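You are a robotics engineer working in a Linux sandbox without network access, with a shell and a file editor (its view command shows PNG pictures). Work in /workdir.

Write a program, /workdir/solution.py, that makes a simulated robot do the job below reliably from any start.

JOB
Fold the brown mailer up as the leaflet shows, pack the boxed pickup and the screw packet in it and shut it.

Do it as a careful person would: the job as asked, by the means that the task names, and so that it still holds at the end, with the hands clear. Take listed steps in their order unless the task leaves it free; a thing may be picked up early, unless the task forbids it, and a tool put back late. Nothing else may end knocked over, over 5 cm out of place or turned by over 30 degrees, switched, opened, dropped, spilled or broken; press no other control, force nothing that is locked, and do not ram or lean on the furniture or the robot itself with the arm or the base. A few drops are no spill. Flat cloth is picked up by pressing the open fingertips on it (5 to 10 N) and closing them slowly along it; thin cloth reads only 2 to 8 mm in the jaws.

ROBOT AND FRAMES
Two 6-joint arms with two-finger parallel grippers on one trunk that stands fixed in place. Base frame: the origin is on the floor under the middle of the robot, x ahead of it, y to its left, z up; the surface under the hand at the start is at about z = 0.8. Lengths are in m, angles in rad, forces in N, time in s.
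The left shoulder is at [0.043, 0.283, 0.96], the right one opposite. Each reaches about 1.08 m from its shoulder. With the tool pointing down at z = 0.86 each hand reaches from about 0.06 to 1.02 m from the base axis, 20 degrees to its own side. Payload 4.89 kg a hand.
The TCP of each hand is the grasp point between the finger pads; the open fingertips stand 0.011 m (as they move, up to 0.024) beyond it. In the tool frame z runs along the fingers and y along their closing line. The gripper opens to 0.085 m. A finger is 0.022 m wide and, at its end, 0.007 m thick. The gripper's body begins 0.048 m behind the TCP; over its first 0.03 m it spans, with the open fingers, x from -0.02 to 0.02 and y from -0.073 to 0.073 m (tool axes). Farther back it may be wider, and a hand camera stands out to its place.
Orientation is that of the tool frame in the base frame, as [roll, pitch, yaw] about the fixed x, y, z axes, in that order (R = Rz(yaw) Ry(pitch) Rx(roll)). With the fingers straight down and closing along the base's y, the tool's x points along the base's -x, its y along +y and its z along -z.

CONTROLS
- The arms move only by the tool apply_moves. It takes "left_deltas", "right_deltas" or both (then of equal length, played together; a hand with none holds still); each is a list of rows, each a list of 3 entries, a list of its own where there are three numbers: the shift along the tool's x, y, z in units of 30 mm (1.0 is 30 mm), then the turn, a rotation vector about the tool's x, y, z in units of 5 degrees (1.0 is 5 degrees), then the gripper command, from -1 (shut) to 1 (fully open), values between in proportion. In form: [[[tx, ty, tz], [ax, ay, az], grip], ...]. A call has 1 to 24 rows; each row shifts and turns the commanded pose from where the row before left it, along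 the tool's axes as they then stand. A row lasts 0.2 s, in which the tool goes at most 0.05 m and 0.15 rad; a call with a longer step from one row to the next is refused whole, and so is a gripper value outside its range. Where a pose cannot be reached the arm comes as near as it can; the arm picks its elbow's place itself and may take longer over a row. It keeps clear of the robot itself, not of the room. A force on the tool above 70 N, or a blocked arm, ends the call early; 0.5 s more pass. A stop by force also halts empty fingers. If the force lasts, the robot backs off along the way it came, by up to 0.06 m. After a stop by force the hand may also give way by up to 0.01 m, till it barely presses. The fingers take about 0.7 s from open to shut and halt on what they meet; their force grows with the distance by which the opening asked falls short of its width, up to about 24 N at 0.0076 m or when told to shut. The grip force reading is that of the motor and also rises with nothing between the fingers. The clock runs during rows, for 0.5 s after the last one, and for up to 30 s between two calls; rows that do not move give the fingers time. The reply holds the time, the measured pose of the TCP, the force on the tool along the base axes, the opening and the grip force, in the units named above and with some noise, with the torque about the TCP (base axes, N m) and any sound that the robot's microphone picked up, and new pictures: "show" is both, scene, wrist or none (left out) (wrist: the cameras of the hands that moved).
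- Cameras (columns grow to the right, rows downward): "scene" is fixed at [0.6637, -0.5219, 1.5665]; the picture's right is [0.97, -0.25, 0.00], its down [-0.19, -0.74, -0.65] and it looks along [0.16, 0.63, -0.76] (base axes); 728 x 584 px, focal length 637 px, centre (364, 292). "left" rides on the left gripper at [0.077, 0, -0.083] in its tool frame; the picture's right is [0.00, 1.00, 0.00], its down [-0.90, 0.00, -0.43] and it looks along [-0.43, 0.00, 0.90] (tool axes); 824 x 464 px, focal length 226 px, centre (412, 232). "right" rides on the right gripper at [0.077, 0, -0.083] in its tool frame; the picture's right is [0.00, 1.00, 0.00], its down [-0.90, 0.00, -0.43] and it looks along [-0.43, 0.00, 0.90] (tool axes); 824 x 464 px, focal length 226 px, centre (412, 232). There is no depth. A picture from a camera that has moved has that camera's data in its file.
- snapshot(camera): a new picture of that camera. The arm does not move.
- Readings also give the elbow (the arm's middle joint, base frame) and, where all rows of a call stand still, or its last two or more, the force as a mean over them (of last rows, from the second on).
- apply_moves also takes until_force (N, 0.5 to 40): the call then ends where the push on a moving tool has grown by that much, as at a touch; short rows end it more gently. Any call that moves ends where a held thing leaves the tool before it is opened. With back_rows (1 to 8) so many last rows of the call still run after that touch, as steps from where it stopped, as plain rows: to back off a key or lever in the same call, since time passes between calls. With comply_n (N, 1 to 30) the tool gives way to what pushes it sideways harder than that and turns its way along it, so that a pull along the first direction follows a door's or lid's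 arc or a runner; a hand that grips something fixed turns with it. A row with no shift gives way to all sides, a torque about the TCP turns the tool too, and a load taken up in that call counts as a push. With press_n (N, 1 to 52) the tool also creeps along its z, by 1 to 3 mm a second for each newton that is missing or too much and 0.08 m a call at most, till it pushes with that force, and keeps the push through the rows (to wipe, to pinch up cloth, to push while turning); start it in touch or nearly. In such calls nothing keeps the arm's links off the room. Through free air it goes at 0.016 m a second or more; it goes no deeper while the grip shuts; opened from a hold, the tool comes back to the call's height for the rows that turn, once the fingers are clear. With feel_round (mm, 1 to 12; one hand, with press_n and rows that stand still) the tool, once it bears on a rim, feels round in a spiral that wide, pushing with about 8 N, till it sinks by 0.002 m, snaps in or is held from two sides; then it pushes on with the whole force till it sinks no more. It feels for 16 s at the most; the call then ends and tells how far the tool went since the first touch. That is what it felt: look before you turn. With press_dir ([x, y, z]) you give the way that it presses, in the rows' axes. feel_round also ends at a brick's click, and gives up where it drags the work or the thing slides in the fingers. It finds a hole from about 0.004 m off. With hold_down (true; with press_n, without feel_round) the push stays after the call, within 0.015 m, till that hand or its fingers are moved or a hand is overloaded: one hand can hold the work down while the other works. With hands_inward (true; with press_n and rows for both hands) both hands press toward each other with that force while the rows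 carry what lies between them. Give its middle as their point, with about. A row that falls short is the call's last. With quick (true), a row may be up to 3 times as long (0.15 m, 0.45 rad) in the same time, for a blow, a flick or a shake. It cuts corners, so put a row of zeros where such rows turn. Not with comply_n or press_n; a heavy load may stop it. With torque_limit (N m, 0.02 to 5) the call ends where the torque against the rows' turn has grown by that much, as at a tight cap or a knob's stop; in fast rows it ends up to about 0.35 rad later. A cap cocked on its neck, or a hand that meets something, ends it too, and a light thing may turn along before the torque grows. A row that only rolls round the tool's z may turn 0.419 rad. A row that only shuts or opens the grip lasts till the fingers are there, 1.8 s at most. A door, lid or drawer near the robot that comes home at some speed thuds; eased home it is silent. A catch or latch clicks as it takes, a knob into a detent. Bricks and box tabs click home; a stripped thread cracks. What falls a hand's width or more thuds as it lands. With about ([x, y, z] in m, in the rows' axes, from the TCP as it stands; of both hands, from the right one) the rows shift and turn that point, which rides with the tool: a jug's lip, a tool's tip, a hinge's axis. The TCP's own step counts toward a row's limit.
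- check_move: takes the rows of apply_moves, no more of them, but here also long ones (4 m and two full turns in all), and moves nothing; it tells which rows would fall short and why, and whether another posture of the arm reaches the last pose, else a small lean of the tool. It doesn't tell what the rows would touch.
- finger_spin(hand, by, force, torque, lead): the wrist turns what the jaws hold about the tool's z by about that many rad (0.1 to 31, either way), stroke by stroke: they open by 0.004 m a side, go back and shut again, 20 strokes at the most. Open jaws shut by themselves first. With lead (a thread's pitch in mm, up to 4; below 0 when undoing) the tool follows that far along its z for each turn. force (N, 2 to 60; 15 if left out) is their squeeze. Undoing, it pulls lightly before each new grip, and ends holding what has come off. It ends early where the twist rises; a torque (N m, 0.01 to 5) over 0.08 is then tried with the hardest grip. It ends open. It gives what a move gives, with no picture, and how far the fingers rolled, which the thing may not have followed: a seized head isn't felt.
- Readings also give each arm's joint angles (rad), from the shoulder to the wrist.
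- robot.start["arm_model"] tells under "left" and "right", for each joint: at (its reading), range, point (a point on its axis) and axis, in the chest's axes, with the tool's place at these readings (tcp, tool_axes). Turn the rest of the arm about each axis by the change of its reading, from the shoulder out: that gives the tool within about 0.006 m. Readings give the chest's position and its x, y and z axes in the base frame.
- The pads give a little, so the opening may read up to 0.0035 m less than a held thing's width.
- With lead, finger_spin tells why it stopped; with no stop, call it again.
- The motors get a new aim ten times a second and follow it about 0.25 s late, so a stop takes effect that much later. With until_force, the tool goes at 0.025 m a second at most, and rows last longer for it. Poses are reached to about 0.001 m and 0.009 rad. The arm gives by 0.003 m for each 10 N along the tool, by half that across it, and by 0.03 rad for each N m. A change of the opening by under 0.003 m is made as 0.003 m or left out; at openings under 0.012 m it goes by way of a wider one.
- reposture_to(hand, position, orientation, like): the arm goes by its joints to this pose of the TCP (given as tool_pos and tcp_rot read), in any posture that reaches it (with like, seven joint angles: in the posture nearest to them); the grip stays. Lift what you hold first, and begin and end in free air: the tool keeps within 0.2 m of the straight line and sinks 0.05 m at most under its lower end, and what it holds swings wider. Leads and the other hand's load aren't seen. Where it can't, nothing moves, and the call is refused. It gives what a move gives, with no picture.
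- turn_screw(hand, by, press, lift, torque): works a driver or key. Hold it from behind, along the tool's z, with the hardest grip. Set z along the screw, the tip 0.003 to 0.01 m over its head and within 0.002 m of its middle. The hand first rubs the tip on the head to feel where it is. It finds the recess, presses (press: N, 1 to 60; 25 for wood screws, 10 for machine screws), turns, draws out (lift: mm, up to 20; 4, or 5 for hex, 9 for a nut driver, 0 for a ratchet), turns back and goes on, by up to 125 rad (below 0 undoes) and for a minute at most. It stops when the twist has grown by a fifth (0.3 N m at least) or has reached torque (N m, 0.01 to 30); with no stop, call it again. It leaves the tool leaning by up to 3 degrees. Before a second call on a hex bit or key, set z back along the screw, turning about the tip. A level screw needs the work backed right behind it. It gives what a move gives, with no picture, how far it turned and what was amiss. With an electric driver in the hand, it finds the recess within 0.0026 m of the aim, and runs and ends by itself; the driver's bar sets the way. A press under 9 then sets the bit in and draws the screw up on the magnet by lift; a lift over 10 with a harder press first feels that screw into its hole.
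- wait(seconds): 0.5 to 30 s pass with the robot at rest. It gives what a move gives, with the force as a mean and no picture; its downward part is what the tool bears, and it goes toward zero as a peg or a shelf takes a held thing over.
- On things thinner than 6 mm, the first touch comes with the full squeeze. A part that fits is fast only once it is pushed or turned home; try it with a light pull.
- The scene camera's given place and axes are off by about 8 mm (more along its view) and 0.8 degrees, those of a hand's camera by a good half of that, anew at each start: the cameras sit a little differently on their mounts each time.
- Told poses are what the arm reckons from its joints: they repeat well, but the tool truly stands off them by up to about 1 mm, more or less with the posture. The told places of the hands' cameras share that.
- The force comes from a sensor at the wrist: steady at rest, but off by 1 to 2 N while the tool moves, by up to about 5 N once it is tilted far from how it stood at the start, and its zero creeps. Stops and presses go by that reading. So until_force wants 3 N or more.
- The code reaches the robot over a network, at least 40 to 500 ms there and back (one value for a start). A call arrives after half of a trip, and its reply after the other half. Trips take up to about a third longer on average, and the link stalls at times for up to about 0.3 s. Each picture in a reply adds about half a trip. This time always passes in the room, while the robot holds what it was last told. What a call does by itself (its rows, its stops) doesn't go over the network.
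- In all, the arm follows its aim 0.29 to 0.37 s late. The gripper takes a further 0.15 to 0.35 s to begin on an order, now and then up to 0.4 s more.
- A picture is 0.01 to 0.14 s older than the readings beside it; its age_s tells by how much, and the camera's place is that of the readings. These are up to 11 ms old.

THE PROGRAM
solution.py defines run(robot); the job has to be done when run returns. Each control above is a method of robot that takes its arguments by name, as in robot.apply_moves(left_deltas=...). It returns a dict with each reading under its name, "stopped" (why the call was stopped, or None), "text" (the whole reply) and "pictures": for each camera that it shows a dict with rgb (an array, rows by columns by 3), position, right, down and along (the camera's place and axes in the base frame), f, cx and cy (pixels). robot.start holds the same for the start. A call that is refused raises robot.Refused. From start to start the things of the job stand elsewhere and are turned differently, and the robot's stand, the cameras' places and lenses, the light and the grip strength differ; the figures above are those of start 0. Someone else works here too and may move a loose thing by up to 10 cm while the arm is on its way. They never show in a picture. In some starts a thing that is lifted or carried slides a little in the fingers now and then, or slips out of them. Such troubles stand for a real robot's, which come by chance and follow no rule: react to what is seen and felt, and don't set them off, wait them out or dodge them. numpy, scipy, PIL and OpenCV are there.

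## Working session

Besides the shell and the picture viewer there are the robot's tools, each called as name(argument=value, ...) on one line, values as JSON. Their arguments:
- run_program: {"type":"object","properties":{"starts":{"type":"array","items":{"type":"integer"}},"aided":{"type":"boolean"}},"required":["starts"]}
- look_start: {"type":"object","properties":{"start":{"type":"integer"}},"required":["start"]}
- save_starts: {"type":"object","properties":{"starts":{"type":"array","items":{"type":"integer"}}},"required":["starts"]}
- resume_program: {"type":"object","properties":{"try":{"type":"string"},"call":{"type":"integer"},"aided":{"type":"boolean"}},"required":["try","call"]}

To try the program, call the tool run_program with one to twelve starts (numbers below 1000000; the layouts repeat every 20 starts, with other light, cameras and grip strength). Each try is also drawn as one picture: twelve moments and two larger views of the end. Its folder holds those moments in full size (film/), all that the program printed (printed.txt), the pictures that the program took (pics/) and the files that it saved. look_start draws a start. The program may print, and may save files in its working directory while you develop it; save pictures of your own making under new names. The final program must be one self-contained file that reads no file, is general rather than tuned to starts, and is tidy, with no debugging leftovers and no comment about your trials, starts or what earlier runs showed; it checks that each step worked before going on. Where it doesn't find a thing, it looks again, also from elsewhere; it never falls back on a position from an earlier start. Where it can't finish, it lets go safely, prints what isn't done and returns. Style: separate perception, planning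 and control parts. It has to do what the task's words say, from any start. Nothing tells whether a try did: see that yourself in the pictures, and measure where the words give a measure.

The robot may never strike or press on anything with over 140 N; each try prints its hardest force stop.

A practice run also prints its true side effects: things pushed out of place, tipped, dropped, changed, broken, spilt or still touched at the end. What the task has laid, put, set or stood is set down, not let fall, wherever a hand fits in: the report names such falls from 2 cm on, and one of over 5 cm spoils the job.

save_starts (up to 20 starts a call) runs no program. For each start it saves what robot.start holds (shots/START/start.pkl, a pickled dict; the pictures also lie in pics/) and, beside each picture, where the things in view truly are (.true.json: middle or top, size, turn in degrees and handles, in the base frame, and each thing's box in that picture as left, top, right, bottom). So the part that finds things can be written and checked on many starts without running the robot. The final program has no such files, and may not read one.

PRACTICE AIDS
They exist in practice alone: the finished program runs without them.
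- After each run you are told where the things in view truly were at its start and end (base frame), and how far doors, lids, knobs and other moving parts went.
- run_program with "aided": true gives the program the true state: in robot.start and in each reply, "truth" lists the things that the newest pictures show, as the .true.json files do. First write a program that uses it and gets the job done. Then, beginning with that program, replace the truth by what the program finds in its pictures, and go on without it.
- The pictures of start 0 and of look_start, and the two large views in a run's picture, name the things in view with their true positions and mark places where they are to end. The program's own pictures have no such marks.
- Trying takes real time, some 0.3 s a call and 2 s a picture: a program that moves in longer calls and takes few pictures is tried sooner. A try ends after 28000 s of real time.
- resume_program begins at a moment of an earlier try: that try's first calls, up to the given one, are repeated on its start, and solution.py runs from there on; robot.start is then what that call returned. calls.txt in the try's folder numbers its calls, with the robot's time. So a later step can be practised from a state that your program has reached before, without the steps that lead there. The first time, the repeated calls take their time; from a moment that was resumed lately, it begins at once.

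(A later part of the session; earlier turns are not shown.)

```bash
cd /workdir && ls && ls src dev && cat src/10_geometry.py && cat src/40_arms.py
```

```text
dev
geo.py
pics
runs
shots
solution.py
src
st
start0
view
dev:
e1.py
e2.py
e3.py
formed.py
kin.py
lib0.py
mk.py
ops.py
q.sh
q2.sh
q3.sh
q4.sh
reach.py
replica.py
sim.py
vis.py

src:
10_geometry.py
40_arms.py
import re
from collections import namedtuple

import cv2
import numpy as np
from scipy.spatial.transform import Rotation

# ---------------------------------------------------------------------------
# Geometry
# ---------------------------------------------------------------------------

RIGHT, LEFT = 1, -1
HAND = {RIGHT: "right", LEFT: "left"}
X, Y, Z = np.eye(3)

CARD = 3.0
PAD_HALF_WIDTH = 11.0
PAD_THICKNESS = 7.5
FULLY_OPEN = 85.0

Pose = namedtuple("Pose", "position axes opening")


def turn(axis, degrees):
    return Rotation.from_rotvec(np.asarray(axis, float) * np.radians(degrees)).as_matrix()


def tip_reach(opening):
    """How far the fingertips stand beyond the TCP; they swing on a link as they close."""
    return np.sqrt(57.5 ** 2 - (opening / 2 - 5.7) ** 2) - 33.0


def attitude(outward=0.0, backward=0.0, camera=-90.0):
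    """Tool axes: fingers down, camera toward a heading, then leant to +x and to +y."""
    upright = turn(Z, camera) @ np.diag([1.0, -1.0, -1.0])
    return turn(X, -backward) @ turn(Y, outward) @ upright


class Frame:
    """A level frame on the bench. Seen from the left side, its x is mirrored."""

    def __init__(self, origin, yaw, side=RIGHT):
        self.origin, self.yaw, self.side = np.array(origin, float), float(yaw), side
        self.axes = turn(Z, yaw) @ np.diag([side, 1.0, 1.0])

    def seen_from(self, side):
        return Frame(self.origin, self.yaw, side)

    def moved(self, x=0.0, y=0.0, yaw=0.0):
        return Frame(self.to_base((x, y, 0)), self.yaw + yaw, self.side)

    def to_base(self, points):
        return self.origin + np.asarray(points, float) @ self.axes.T

    def from_base(self, points):
        return (np.asarray(points, float) - self.origin) @ self.axes

    def pose(self, point, axes, opening=0.0, at=(0, 0, 0)):
        """The pose that brings `at` (tool axes, from between the fingertips) to the point."""
        tcp = np.asarray(point, float) - axes @ (np.asarray(at, float) + Z * tip_reach(opening))
        return Pose(self.to_base(tcp), self.axes @ axes @ np.diag([1.0, self.side, 1.0]), opening)


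# ---------------------------------------------------------------------------
# Control
# ---------------------------------------------------------------------------

Pace = namedtuple("Pace", "mm degrees")
FAST, STEADY, SLOW, CREEP = Pace(36, 8), Pace(14, 5), Pace(6, 4), Pace(2.5, 2)
ROWS_PER_CALL = 24
TOUCH, LOST = "as much as was asked", "left the tool"


class Trouble(Exception):
    """A step did not go as planned."""


class Arms:
    """Turns lists of poses into rows and keeps track of what each hand was last told."""

    def __init__(self, robot):
        self.robot = robot
        self.reading = robot.start
        self.told = {side: self.measured(side) for side in HAND}
        self.heard = []
        self.carrying = False

    def measured(self, side):
        name = HAND[side]
        return Pose(1000 * np.array(self.reading[name + "_tool_pos"], float),
                    Rotation.from_euler("xyz", self.reading[name + "_tcp_rot"]).as_matrix(),
                    float(np.clip(1000 * self.reading[name + "_width"], 0, FULLY_OPEN)))

    def fingertips(self, side):
        pose = self.measured(side)
        return pose.position + pose.axes[:, 2] * tip_reach(pose.opening)

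    def force(self, side):
        return np.array(self.reading[HAND[side] + "_force"], float)

    def move(self, side, path, pace=FAST, feel=None):
        return self.move_both({side: path}, pace, feel)

    def move_both(self, paths, pace=FAST, feel=None):
        """Follow the paths. With `feel` (N), stop at such a touch and return True."""
        steps = self._subdivide({s: p if isinstance(p, list) else [p] for s, p in paths.items()}, pace)
        count = len(next(iter(steps.values()))) - 1
        options = {"until_force": feel} if feel else {}
        for first in range(0, count, ROWS_PER_CALL):
            part = {side: poses[first:first + ROWS_PER_CALL + 1] for side, poses in steps.items()}
            rows = {HAND[side] + "_deltas": [self._row(a, b) for a, b in zip(poses, poses[1:])]
                    for side, poses in part.items()}
            self.reading = self.robot.apply_moves(**rows, **options)
            self.heard += [line for line in self.reading["text"].splitlines() if "click" in line]
            short = re.search(".*out of reach.*", self.reading["text"])
            stop = self.reading["stopped"] or (short and short.group())
            if not stop:
                self.told.update({side: poses[-1] for side, poses in part.items()})
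                continue
            idle = {side: [self.told[side]] for side in HAND if side not in steps}
            done = first + self._note_stop(part, stop)
            if feel and TOUCH in stop:
                return True
            if LOST not in stop or self.carrying:
                raise Trouble(stop)
            # Card that slides out from between the fingers is no reason to halt a fold.
            rest = {side: poses[min(done + 1, count):] for side, poses in steps.items()}
            return self.move_both({**idle, **rest}, pace, feel)
        return False

    def grip(self, side, opening):
        self.move(side, [self.told[side]._replace(opening=opening)] * 3)

    def shift(self, side, by, pace=FAST, feel=None):
        pose = self.told[side]
        return self.move(side, pose._replace(position=pose.position + by), pace, feel)

    def back_out(self, side, distance, pace=STEADY):
        self.shift(side, -distance * self.told[side].axes[:, 2], pace)

    def _subdivide(self, paths, pace):
        steps = {side: [self.told[side]] for side in paths}
        for index in range(max(map(len, paths.values()))):
            legs = {}
            for side, path in paths.items():
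                a, b = steps[side][-1], path[min(index, len(path) - 1)]
                legs[side] = a, b, Rotation.from_matrix(a.axes.T @ b.axes).as_rotvec(degrees=True)
            count = int(np.ceil(max(max(np.linalg.norm(b.position - a.position) / pace.mm,
                                        np.linalg.norm(spin) / pace.degrees, 1)
                                    for a, b, spin in legs.values())))
            for side, (a, b, spin) in legs.items():
                steps[side] += [Pose(a.position + (b.position - a.position) * share,
                                     a.axes @ turn(spin, share),
                                     a.opening + (b.opening - a.opening) * share)
                                for share in np.arange(1, count + 1) / count]
        return steps

    @staticmethod
    def _row(a, b):
        shift = a.axes.T @ (b.position - a.position) / 30
        spin = Rotation.from_matrix(a.axes.T @ b.axes).as_rotvec(degrees=True) / 5
        return [shift.tolist(), spin.tolist(), float(np.clip(2 * b.opening / FULLY_OPEN - 1, -1, 1))]

    def _note_stop(self, part, stop):
        """Take up the pose from which the next call will start; return the row that stopped."""
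        row = re.search(r"row (\d+)", stop)
        if self.reading["stopped"] and TOUCH not in stop:
            self.told = {side: self.measured(side)._replace(opening=self.told[side].opening) for side in HAND}
        for side, poses in part.items():
            index = min(int(row.group(1)), len(poses) - 1) if row else len(poses) - 1
            a, b, now = poses[index - 1], poses[index], self.measured(side)
            line = b.position - a.position
            if TOUCH in stop and line @ line > 1e-6 and np.allclose(a.axes, b.axes):
                along = (now.position - a.position) @ line / (line @ line)
                self.told[side] = b._replace(position=a.position + line * along)
            else:
                self.told[side] = now._replace(opening=b.opening)
        return index
```

```bash
cd /workdir && cat dev/ops.py
```

```text
class Crease:
    """A hinge line: a point on it, the way its panel lies when flat and the way it folds."""
    def __init__(self, point, flat, folded):
        self.point, self.flat, self.folded = (np.array(v, float) for v in (point, flat, folded))
    def direction(self, angle):
        return self.flat * np.cos(np.radians(angle)) + self.folded * np.sin(np.radians(angle))
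    def swing(self, angle):
        return turn(np.cross(self.flat, self.folded), angle)
    def at(self, angle, radius):
        return self.point + radius * self.direction(angle)
    def behind(self, angle, radius, axes):
        """Where shut fingertips stand when they touch the panel's outer face."""
        inward = self.direction(angle + 90)
        reach = PAD_HALF_WIDTH * abs(axes[:, 0] @ inward) + PAD_THICKNESS * abs(axes[:, 1] @ inward)
        return self.point + radius * self.direction(angle) - inward * (CARD / 2 + reach)

def between(keys, step=6.0):
    keys = np.array(keys, float)
    out=[keys[0]]
    for a,b in zip(keys,keys[1:]):
        n=max(1,int(np.ceil(abs(b[0]-a[0])/step))); out+=[a+(b-a)*i/n for i in range(1,n+1)]
    return out

def sweep(frame, crease, keys):
    """keys: angle, radius, outward, backward, camera"""
    return [frame.pose(crease.behind(a, r, attitude(*lean)), attitude(*lean)) for a, r, *lean in between(keys)]

def raised(pose, by): return pose._replace(position=pose.position + Z * by)
def drawn_back(pose, by): return pose._replace(position=pose.position - pose.axes[:, 2] * by)

class Spy:
    def __init__(s,r): s.r=r; s.start=r.start; s.Refused=r.Refused; s.n=0
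    def __getattr__(s,k):
        f=getattr(s.r,k)
        def g(**kw):
            o=f(**kw); s.n+=1
            if k=='apply_moves':
                for l in o['text'].splitlines():
                    if not re.match(r'(left|right)(_| joints)|time_s|chest|truth',l) and l.strip(): print('   >',s.n,l[:330])
            return o
        return g
class Job:
    def __init__(s, robot):
        robot=Spy(robot); s.robot=robot; s.a=Arms(robot); s.T={}; s.real='chest position' in robot.start
    def look(s,tag='',cams=('left','right')):
        if s.real or 1:
            new={}
            for c in cams:
                new.update({t['name']:t for t in s.robot.snapshot(camera=c)['truth']})
            s.T.update(new); s.new=new; m=s.T['brown mailer']
            s.box=Frame([m['centre'][0]*1000,m['centre'][1]*1000,800],m['yaw'])
            sh=lambda n:''.join(w[0] for w in n.split()[2:])
            print(tag,'#%d'%s.robot.n,(np.round(np.array(m['centre'])*1000).astype(int).tolist(),round(m['yaw']),m['tilt']) if 'brown mailer' in new else '',' '.join(f"{sh(n)}={t['now']:.0f}" for n,t in sorted(new.items()) if 'now' in t and abs(t['now'])>2.5 and n.startswith('brown') and not ('ear' in n and 82<t['now']<92) and not (s.T.get('brown mailer lid',{}).get('now',0)**2>25 and 'wall' in n and 80<t['now']<100)),
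                  *[HAND[h][0].upper()+str(np.round(s.box.axes.T@s.a.force(h)).astype(int))+'w%.0f'%s.a.measured(h).opening+' e%.0f'%np.linalg.norm(s.a.measured(h).position-s.a.told[h].position) for h in (LEFT,RIGHT)])
            if not s.real:
                c=s.robot.contacts()
                if c: print('      ',c)
    def say(s,tag,cams=('left','right')):
        b=s.box; s.look('  '+tag,cams); s.box=b
    def ang(s,n,guess=None): return (s.new.get('brown mailer '+n) or ({'now':guess} if guess else s.T['brown mailer '+n]))['now']
    def park(s,*sides):
        s.a.move_both({h:[raised(s.a.told[h],max(0,1040-s.a.told[h].position[2])),s.box.seen_from(h).pose((190,-10,230),attitude(15,0,-45),s.a.told[h].opening)] for h in sides})
    def hold(s,side,x,y,lean=28,push=11,opening=0,O=None):
        f=s.box.seen_from(side); p=f.pose((x,y,CARD),attitude(lean,0,0) if O is None else O,opening,at=(11,0,0))
        s.a.move(side,[raised(p,130),raised(p,80)]); s.a.move(side,raised(p,5),STEADY); s.a.move(side,raised(p,-push),CREEP)
    def unhold(s,side,by=100): s.a.shift(side,Z*by,STEADY)
    def pinch_pose(s,f,x,angle,opening,lift=0,roll=0):
        c=Crease((x,-46.5,1.5),-Y,Z); R=turn(Y,roll)
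        return f.pose(R@(c.point+c.direction(angle)*30)+Z*lift,R@attitude(22,angle-90,0),opening)
    def pinch_front(s,side,x=35):
        f=s.box.seen_from(side); a=s.ang('front wall',78); p=s.pinch_pose(f,x,a,30)
        s.a.move(side,[drawn_back(p,120),drawn_back(p,50)]); s.a.move(side,drawn_back(p,1),STEADY); s.a.grip(side,0)
    def unpinch(s,side,by=90):
        s.a.grip(side,25); s.a.back_out(side,by)

    def front(s):
        a=s.a; f=s.box; c=Crease((40,-46.5,1.5),-Y,Z)
        s.hold(LEFT,15,-5)
        O=attitude(10,-25,-90)
        hook=[f.pose(c.point+c.direction(t)*r,O,at=(-11,0,-16)) for t,r in between([(0,72),(1,59),(50,58)])]
        a.move(RIGHT,[raised(hook[0],120),raised(hook[0],35)]); assert not a.move(RIGHT,hook[0],SLOW,feel=6)
        a.move(RIGHT,hook[1:]+sweep(f,c,[(60,45,10,-25,-90),(95,48,10,-25,-90)]),SLOW); s.say('up')
        a.move(RIGHT,sweep(f,c,[(80,48,10,-25,-90),(30,54,10,-25,-90)]),STEADY)
        s.unhold(LEFT,25); p=f.seen_from(LEFT).pose((15,32,CARD),attitude(28,14,0),at=(11,0,0)); a.move(LEFT,raised(p,12),STEADY); a.move(LEFT,raised(p,-10),CREEP)
        path=sweep(f,c,[(30,54,10,-25,-90),(60,48,10,-25,-90),(110,46,15,-20,-90),(140,41,15,-10,-90),(155,41,15,-10,-90)])
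        a.move(RIGHT,path,SLOW); s.say('over')
        a.move(RIGHT,path[::-1][:-4],STEADY); s.unhold(LEFT); s.park(LEFT,RIGHT)
    def back1(s):
        a=s.a; s.pinch_front(LEFT); fw=s.ang('front wall',78); s.say('pinched')
        s.box=s.box.moved(y=30); f=s.box; g=f.seen_from(LEFT)
        a.move(LEFT,s.pinch_pose(g,35,fw,0,2),SLOW)
        a.move(LEFT,[s.pinch_pose(g,35,fw-42*k,0,2+8*k) for k in(.33,.67,1)],SLOW); s.say('tilted')
        c=Crease((52,46.5,1.5),Y,Z); O=turn(Z,28)@attitude(56,0,-180)
        under=f.pose((52,212,22),O); outside=f.pose((105,245,24),O)
        a.move(RIGHT,[raised(outside,130),raised(outside,30)]); a.move(RIGHT,[outside,under],STEADY); s.say('under')
        a.move(LEFT,[s.pinch_pose(g,35,fw-k,0,h) for k,h in((25,5),(8,0))],SLOW); s.unpinch(LEFT,50); s.say('down')
        s.hold(LEFT,35,-24,O=attitude(0,-12,-90))
        path=[f.pose(c.behind(t,170,O),O) for t, in between([(12,),(97,)])]
        a.move(RIGHT,path,Pace(10,5)); s.say('up')
        a.move(RIGHT,path[:3:-1],STEADY); a.shift(RIGHT,f.axes@[60,20,0]); s.unhold(LEFT); s.park(LEFT,RIGHT)
    def back2(s):
        a=s.a; f=s.box; a0=s.ang('back wall',44); assert a0>20; c=Crease((-40,46.5,1.5),Y,Z)
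        s.hold(LEFT,165,0,28,11); O=attitude(12,0,-90)
        path=[f.pose(c.point+c.direction(t)*r,O,at=(12,0,-20)) for t,r in between([(a0-3,212),(a0,200),(88,200)])]+sweep(f,c,[(100,182,12,0,-90),(128,182,12,15,-90),(131,120,12,15,-90),(134,46,12,15,-90),(151,43,12,15,-90)])
        a.move(RIGHT,[f.pose((60,150,260),O),raised(path[0],60)]); a.move(RIGHT,path[0],STEADY)
        a.move(RIGHT,path[:10],Pace(10,5)); s.say('mid'); a.move(RIGHT,path[10:],Pace(10,5)); s.say('over')
        a.move(RIGHT,path[::-1][:-4],STEADY); s.say('rest'); a.back_out(RIGHT,70); s.unhold(LEFT); s.park(LEFT,RIGHT)
    def ears(s,side):
        a=s.a; f=s.box.seen_from(side); assert s.ang('back wall',70)>55; s.hold(-side,40,-7,22)
        for end,name in((-1,'front wall'),(1,'back wall')):
            wall=Crease((85,end*46.5,1.5),end*Y,Z); w=s.ang(name,78 if end<0 else 68)
            c=Crease(wall.point+wall.direction(w)*17,X,-end*Y); k=end>0
            path=sweep(f,c,[(-20,31,48,0,-90),(30,31,48,-8*k,-90),(60,29,42,-20*k,-90),(90,27,30,-24*k,-90),(130,29,18,-20*k,-90),(166+4*k,31,15,-12*k-4,-90)])
            path.insert(0,f.pose(c.point+(22,end*48,0),attitude(48,0,-90)))
            a.move(side,[raised(drawn_back(path[0],60),60),drawn_back(path[0],60)]); a.move(side,path[0],STEADY); a.move(side,path,SLOW); s.say('ear')
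            a.move(side,path[::-1][:-12],STEADY); a.back_out(side,80)
        s.unhold(-side); s.park(LEFT,RIGHT)
    def earsR(s): s.ears(RIGHT)
    def earsL(s): s.ears(LEFT)
    def P(s): s.park(LEFT,RIGHT)
    def carry(s):
        a=s.a; s.pinch_front(LEFT); fw=s.ang('front wall',78)
        a.move(LEFT,s.pinch_pose(s.box.seen_from(LEFT),35,fw,0,2),SLOW); s.box=Frame([530,-30,800],-92)
        a.move(LEFT,[s.pinch_pose(s.box.seen_from(LEFT),35,fw,0,k) for k in(2,0)],STEADY); s.unpinch(LEFT); s.park(LEFT,RIGHT)
    def lid_crease(s,x,wall):
        c=Crease((x,46.5,1.5),Y,Z); return Crease(c.point+59*c.direction(wall),c.direction(wall),c.direction(wall+90))
    def lid_pose(s,f,wall,lid,opening,x=40,lift=0,roll=0,lean=12):
        c=s.lid_crease(x,wall); R=turn(Y,roll)
        return f.pose(R@(c.point+c.direction(lid)*85)+Z*lift,R@attitude(lean,90-wall-lid,0),opening)
    def take(s,side,p,far=80):
        a=s.a; a.move(side,[drawn_back(p,far+30),drawn_back(p,far)]); a.move(side,p,STEADY); a.grip(side,0)
    def side_pose(s,side,opening,y=0,lift=0,roll=0,z=30,back=-18):
        R=turn(Y,roll); e=np.array([89.5,0,0])
        return s.box.seen_from(side).pose(e+R@(np.array([84.6,y,z])-e)+Z*lift,R@attitude(0,back,-90),opening)
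    def raise_flap(s,side,up,down):
        a=s.a; f=s.box.seen_from(side); a.move(-side,up,SLOW); s.say('lifted')
        O=attitude(58,0,-180); c=Crease((88,0,1.5),X,Z)
        a.move(side,[f.pose((260,0,130),O),f.pose((250,0,40),O)]); a.move(side,[f.pose((235,0,26),O),f.pose((200,0,26),O)],STEADY)
        a.move(-side,down,SLOW); s.say('down')
        path=[f.pose(c.point+c.direction(t)*125,attitude(l,0,-180),at=(12,0,-22)) for t,l in between([(22,58),(40,58),(55,40)])]+sweep(f,c,[(62,105,38,0,-180),(96,105,38,0,-180)])
        a.move(side,path,SLOW); s.say('up')
        a.move(side,path[::-1][:-3],STEADY); a.back_out(side,60)
    def nudge_front(s,side,to=89):
        a=s.a; f=s.box.seen_from(side); path=sweep(f,Crease((60,-46.5,1.5),-Y,Z),[(58,48,10,-15,-90),(to,48,10,-15,-90)])
        a.move(side,[raised(path[0],110),raised(path[0],40)]); a.move(side,path[0],STEADY); a.move(side,path,SLOW); s.say('nudge'); a.move(side,[path[0],raised(path[0],110)])
    def roll(s,side,square=None):
        a=s.a; f=s.box.seen_from(side); O=attitude(0,-18,-90); a0=42; c=Crease((88,0,1.5),X,Z)
        jaws=lambda x,z,w:f.pose((x+w/2,-4,z+3),O,w)
        path=[f.pose(c.point+c.direction(t)*r-9*Y,attitude(l,-18,-90),70,at=(0,50,-17)) for t,r,l in between([(28,148,25),(40,126,25),(85,125,0)])]
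        top=Crease((85,0,61),Z,-X)
        path+=[jaws(*(top.point+top.direction(t)*50+top.direction(t+90)*-1.5)[::2]+(7.5,0),70) for t, in between([(10,),(88,)],10)]
        a.move(side,[raised(path[0],70)]*2); a.move(side,path[0],STEADY); a.move(side,path[:6],SLOW); s.say('r1'); a.move(side,path[6:12],SLOW); s.say('r2'); a.move(side,path[12:],SLOW)
        if square: a.move(-side,square,SLOW)
        s.say('level'); assert s.ang(HAND[side]+' wall top')>30
        a.move(side,[jaws(*k) for k in((42,48,80),(45,32,74),(53,17,57),(59,11,44))],CREEP); s.say('low')
        s.lock(side)
    def lock(s,side):
        a=s.a; f=s.box.seen_from(side); O=attitude(0,-18,-90); jaws=lambda x,z,w:f.pose((x+w/2,-4,z+3),O,w)
        for w in(9.8,10.6,9):
            a.heard.clear(); a.move(side,[jaws(76,15,16)]+[jaws(80,19,w)]*3,SLOW); s.tab(side,'near')
            a.move(side,[jaws(80,4,w)]*4,Pace(1.5,1)); s.tab(side,'slid')
            if a.heard: break
        assert a.heard
        a.move(side,[jaws(72,9,25)]*3); s.say('open'); a.back_out(side,80)
    def nudge_back(s,side,to=98):
        a=s.a; f=s.box.seen_from(side); w=s.ang('back wall',72); c=Crease((45,46.5,1.5),Y,Z); O=attitude(15,0,-90)
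        path=[f.pose(c.point+c.direction(t)*r,O,at=(12,0,-20)) for t,r in between([(w-8,200),(to,200)])]
        a.move(side,raised(path[0],60)); a.move(side,path,STEADY); s.say('nudge'); a.move(side,[path[0],raised(path[0],60)],STEADY)
    def ear_pose(s,side,wall,opening,lift=0,roll=0):
        c=Crease((85,46.5,1.5),Y,Z); R=turn(Y,roll); e=np.array([88,0,0])
        return s.box.seen_from(side).pose(e+R@(c.point+24*c.direction(wall)+24*c.direction(wall+90)-e)+Z*lift,R@attitude(0,60-wall,-90),opening)
    def liftR(s):
        a=s.a; g=s.box.seen_from(LEFT); fw=s.ang('front wall',78); s.pinch_front(LEFT)
        s.raise_flap(RIGHT,[s.pinch_pose(g,35,fw-9,0,15,4),s.pinch_pose(g,35,fw-18,0,36,8)],[s.pinch_pose(g,35,fw,0),s.pinch_pose(g,35,89,0)]); s.unpinch(LEFT,70); s.park(RIGHT)
    def sideR(s):
        a=s.a; w=s.ang('back wall',64); s.take(LEFT,s.ear_pose(LEFT,w,34),50); a.move(LEFT,[s.ear_pose(LEFT,78,0,-2)],SLOW); s.say('held')
        s.roll(RIGHT,[s.ear_pose(LEFT,87,0,-1),s.ear_pose(LEFT,87,0,-4)]); s.unpinch(LEFT); s.park(LEFT,RIGHT)
    def sideL(s):
        a=s.a; g=s.box.seen_from(RIGHT); s.pinch_front(RIGHT); s.say('held')
        s.raise_flap(LEFT,[s.pinch_pose(g,35,88,0,15,4),s.pinch_pose(g,35,88,0,30,8)],s.pinch_pose(g,35,88,0)); s.roll(LEFT); s.unpinch(RIGHT); s.park(LEFT,RIGHT)
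    def bend(s):
        a=s.a; g=s.box.seen_from(LEFT); s.pinch_front(RIGHT)
        c=Crease((40,46.5,60.5),Z,Y); path=sweep(g,c,[(-14,125,12,-25,-90),(30,125,12,-10,-90),(68,122,12,0,-90)])
        a.move(LEFT,[raised(path[0],70)]); a.grip(LEFT,0); a.move(LEFT,path[0],STEADY); a.move(LEFT,path[:8],Pace(10,5)); s.say('half'); a.move(LEFT,path[8:],Pace(10,5)); s.say('bent')
        a.move(LEFT,path[::-1][:-4],STEADY); s.say('free'); s.unpinch(RIGHT); s.park(LEFT,RIGHT)
    def tab(s,side,tag=''):
        T={t['name']:t for t in s.robot.snapshot(camera=HAND[-side])['truth']}; n='brown mailer '+HAND[side]
        if not all(n+k in T for k in(' outer wall',' wall top',' inner wall')): T.update({t['name']:t for t in s.robot.snapshot(camera=HAND[side])['truth']})
        q=[T[n+k]['now'] for k in(' outer wall',' wall top',' inner wall')]; c=np.radians(np.cumsum(q)); L=np.array([59.2,6.8,60])
        print(tag,*np.round(q,1),'tab %.1f %.2f'%(88+L@np.cos(c),1.5+L@np.sin(c)),np.round(s.box.seen_from(side).axes.T@s.a.force(side)).astype(int),'w%.1f'%s.a.measured(side).opening)
    def sync(s):
        s.a.told={h:s.a.measured(h) for h in HAND}
    def item(s,name,tag,cams=('left','right')):
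        s.say(tag,cams); t=s.new.get(name)
        if t: print('     ',name,np.round(s.box.from_base(np.array(t['centre'])*1000),1),round(t['yaw']-s.box.yaw),t['tilt'])
    def fetch(s,side,name,size,floor):
        a=s.a; t=s.T[name]; c=np.array(t['centre'])*1000; radial=np.degrees(np.arctan2(c[1]+side*283,c[0]-43))
        k=min((k for k in range(4) if size[1-k%2]<65),key=lambda k:np.cos(np.radians(t['yaw']+90*k-radial))); width=size[1-k%2]
        f=Frame([c[0],c[1],800],t['yaw']+90*k); O=attitude(-15*np.cos(np.radians(f.yaw-radial)),0,0); w=min(85,width+26)
        p=f.pose((0,0,6),O,width); home=-turn(Z,radial)@X; off=lambda p,h,b:p._replace(position=p.position+h*Z+b*home)
        a.move(side,[off(p,190,40)._replace(opening=w),raised(p,40)._replace(opening=w)]); a.move(side,p._replace(opening=w),STEADY); a.grip(side,width-9); s.item(name,'gripped')
        a.carrying=True; a.shift(side,Z*45,STEADY)
        cam=-90 if k%2 else 0
        g=s.box.seen_from(side); O=turn(Z,cam)@O; at=lambda x,y,z:g.pose((x,y,z+6),O,width)._replace(opening=width-9)
        a.move(side,[at(240,200,50),at(220,0,50),at(160,0,78),at(0,0,78)],Pace(20,6)); s.item(name,'over'); a.move(side,at(0,0,36),STEADY)
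        print(a.move(side,at(0,0,floor-4),CREEP,feel=3.5),s.box.from_base(a.fingertips(side))); s.item(name,'touch'); a.carrying=False
        a.shift(side,Z*1.5); a.grip(side,width+4); s.item(name,'let go'); a.shift(side,Z*60,STEADY); s.park(side); s.item(name,'left')
    def pack(s,side,*k):
        for i in range(3):
            try: return s.fetch(side,*k)
            except Trouble as e:
                if LOST not in str(e): raise
                s.a.carrying=False; s.look('lost')
    def pack1(s): s.pack(LEFT,'boxed pickup',(92,36,18),3)
    def pack2(s): s.pack(RIGHT,'screw packet',(60,40,16),21)
    def flaps(s,lid=-30):
        L=Crease((0,46.5,60.5),Z,-Y); v,n=L.direction(lid),L.direction(lid+90)
        return L,Crease(L.at(lid,46)+77*X,X,n),Crease(L.at(lid,89.5),v,n)
    def flatten_path(s,f,c,O,r):
        return [f.pose(c.point+c.flat*u+c.folded*(n+b)/2,O,n-b) for u,n,b in r]
    def wing(s,side):
        a=s.a; f=s.box.seen_from(side); L,c,_=s.flaps(); O=attitude(68,30,-180)
        path=[f.pose(c.behind(t,r,c.swing(k)@O),c.swing(k)@O) for t,r,k in between([(-30,42,0),(64,41,0),(120,39,5),(167,38,24)],8)]
        a.move(side,[drawn_back(path[0],60),drawn_back(path[0],30)]); a.move(side,path[0],STEADY); a.move(side,path[:9],SLOW); s.say('begun'); a.move(side,path[9:],SLOW); s.say('over')
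        a.move(side,path[:10:-1]+[drawn_back(path[11],50)],STEADY); s.say('rest')
    def wingR(s):
        a=s.a; L,c,_=s.flaps(); p=s.box.seen_from(LEFT).pose(L.at(-30,44)+60*X,attitude(68,30,-180),60)
        s.take(LEFT,p,85); s.say('held'); s.wing(RIGHT); s.park(RIGHT)
    TL,TC=20,-180
    def tuck(s):
        a=s.a; L,w,c=s.flaps(); O=attitude(s.TL,25,s.TC); f=s.box; U=attitude(s.TL,5,s.TC)
        path=[f.pose(c.at(t,52)+(-15,12,-14),U) for t, in between([(-22,),(28,)],8)]+[f.pose(c.behind(t,r,attitude(s.TL,b,s.TC))-15*X,attitude(s.TL,b,s.TC)) for t,r,b in between([(38,42,5),(80,41,20),(134,40,10)])]
        a.move(RIGHT,[raised(path[0],55)]*2); a.move(RIGHT,path[0],STEADY); a.move(RIGHT,path[:9],SLOW); s.say('begun'); a.move(RIGHT,path[9:]+path[-1:]*8,SLOW); s.say('over')
        a.move(RIGHT,path[:8:-1]+[raised(path[9],40)],STEADY); s.say('rest')
    def wingL(s):
        a=s.a; L,w,c=s.flaps(); p=s.box.pose(c.at(62,14)-15*X,attitude(s.TL,30-62,s.TC),50)
        s.take(RIGHT,p,45); s.say('held'); s.unpinch(LEFT,90); a.shift(RIGHT,-2*Z); s.wing(LEFT); a.shift(RIGHT,2*Z); s.unpinch(RIGHT,55); s.park(LEFT)
    def cradle(s,lid,tuck,rear=38,front=30):
        L,_,c=s.flaps(lid); A=L.at(lid,89.5-rear)-c.folded*1.5; B=c.at(tuck,front)-c.direction(tuck+90)*1.5; d=A-B
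        return s.box.pose((A+B)/2,attitude(s.TL,-np.degrees(np.arctan2(d[2],d[1])),s.TC),np.linalg.norm(d),at=(0,0,4))
    def catch(s):
        a=s.a; f=s.box; L,_,c=s.flaps()
        T=lambda t,r,w,b:f.pose(c.at(t,r)-c.direction(t+90)*1.5,attitude(s.TL,b,s.TC),w,at=(0,-w/2-1,4))
        P=[T(*k) for k in between([(62,47,62,50),(90,42,58,50),(120,42,46,40)],6)]
        a.move(RIGHT,[raised(P[0],40)]*2); a.move(RIGHT,P[:6],SLOW); s.say('square'); a.move(RIGHT,P[6:]+[s.cradle(-30,126,27,43)],SLOW); s.say('cradled')
    def shut(s):
        a=s.a; f=s.box; L,_,c=s.flaps()
        for k in([(-30,126,27,43),(0,126,27,43)],[(0,126,27,43),(25,126,27,43)],[(25,126,27,43),(50,124,29,36)],[(50,124,29,36),(60,121,31,31)],[(60,121,31,31),(68,108,34,22)]):
            a.move(RIGHT,[s.cradle(*q) for q in between(k,3)],SLOW); s.say('swing')
        R=lambda t,r,w,b:f.pose(L.at(t,r)-L.direction(t+90)*1.5,attitude(s.TL,b,s.TC),w,at=(0,w/2,4))
        a.move(RIGHT,[R(*k) for k in between([(68,56,38,-16),(72,56,50,-20),(93,56,60,-32)],1.5)],CREEP); s.say('down')
        a.shift(RIGHT,Z*40,SLOW); s.say('up'); s.park(LEFT,RIGHT)
```

```bash
cd /workdir; cat dev/mk.py dev/vis.py
```

```text
import sys
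t=''.join(open(f).read() for f in ('src/10_geometry.py','src/40_arms.py','dev/ops.py'))
t+=f'''
def run(robot):
    j=Job(robot); j.look('start',('scene','left','right'))
    for op in {sys.argv[1:]!r}:
        try: getattr(j,op)()
        except Exception as e:
            import traceback; print(repr(e)[:200],[(f.name,f.lineno) for f in traceback.extract_tb(e.__traceback__)]); j.look('failed',('scene','left','right')); break
        j.look(op.upper(),('scene','left','right'))
    print(j.a.heard)
'''
open('solution.py','w').write(t)
import cv2,json,numpy as np,glob,sys
def load(p):
    d=json.load(open(p[:-4]+'.json')); d={k:np.array(v) for k,v in d.items()}; d['rgb']=cv2.imread(p)[:,:,::-1].copy(); return d
def proj(d,P):
    v=P-d['position']; z=v@d['along']; return np.stack([d['cx']+d['f']*(v@d['right'])/z,d['cy']+d['f']*(v@d['down'])/z],-1),z
def rect(d,c,yaw,xr,yr,res,z=0.803):
    a=np.radians(yaw); X,Y=np.meshgrid(np.arange(xr[0],xr[1],res),np.arange(yr[1],yr[0],-res))
    P=np.stack([c[0]+np.cos(a)*X-np.sin(a)*Y,c[1]+np.sin(a)*X+np.cos(a)*Y,X*0+z],-1)
    uv,zz=proj(d,P); uv[zz<0]=-9
    return cv2.remap(d['rgb'],(uv[...,0]-.5).astype('f4'),(uv[...,1]-.5).astype('f4'),cv2.INTER_CUBIC)
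def sheet(files,out,cols=2,scale=1.0,gamma=0.8):
    ims=[]
    for f in files:
        im=cv2.imread(f); im=(255*(im/255.)**gamma).astype('u1'); im=cv2.resize(im,None,fx=scale,fy=scale,interpolation=cv2.INTER_AREA)
        cv2.putText(im,f.split('/')[-1][:-4],(4,16),0,.55,(0,255,255),1); ims.append(im)
    H=max(i.shape[0] for i in ims); W=max(i.shape[1] for i in ims); R=-(-len(ims)//cols)
    S=np.zeros((R*H,cols*W,3),'u1')
    for k,i in enumerate(ims): S[k//cols*H:k//cols*H+i.shape[0],k%cols*W:k%cols*W+i.shape[1]]=i
    cv2.imwrite(out,S)
```

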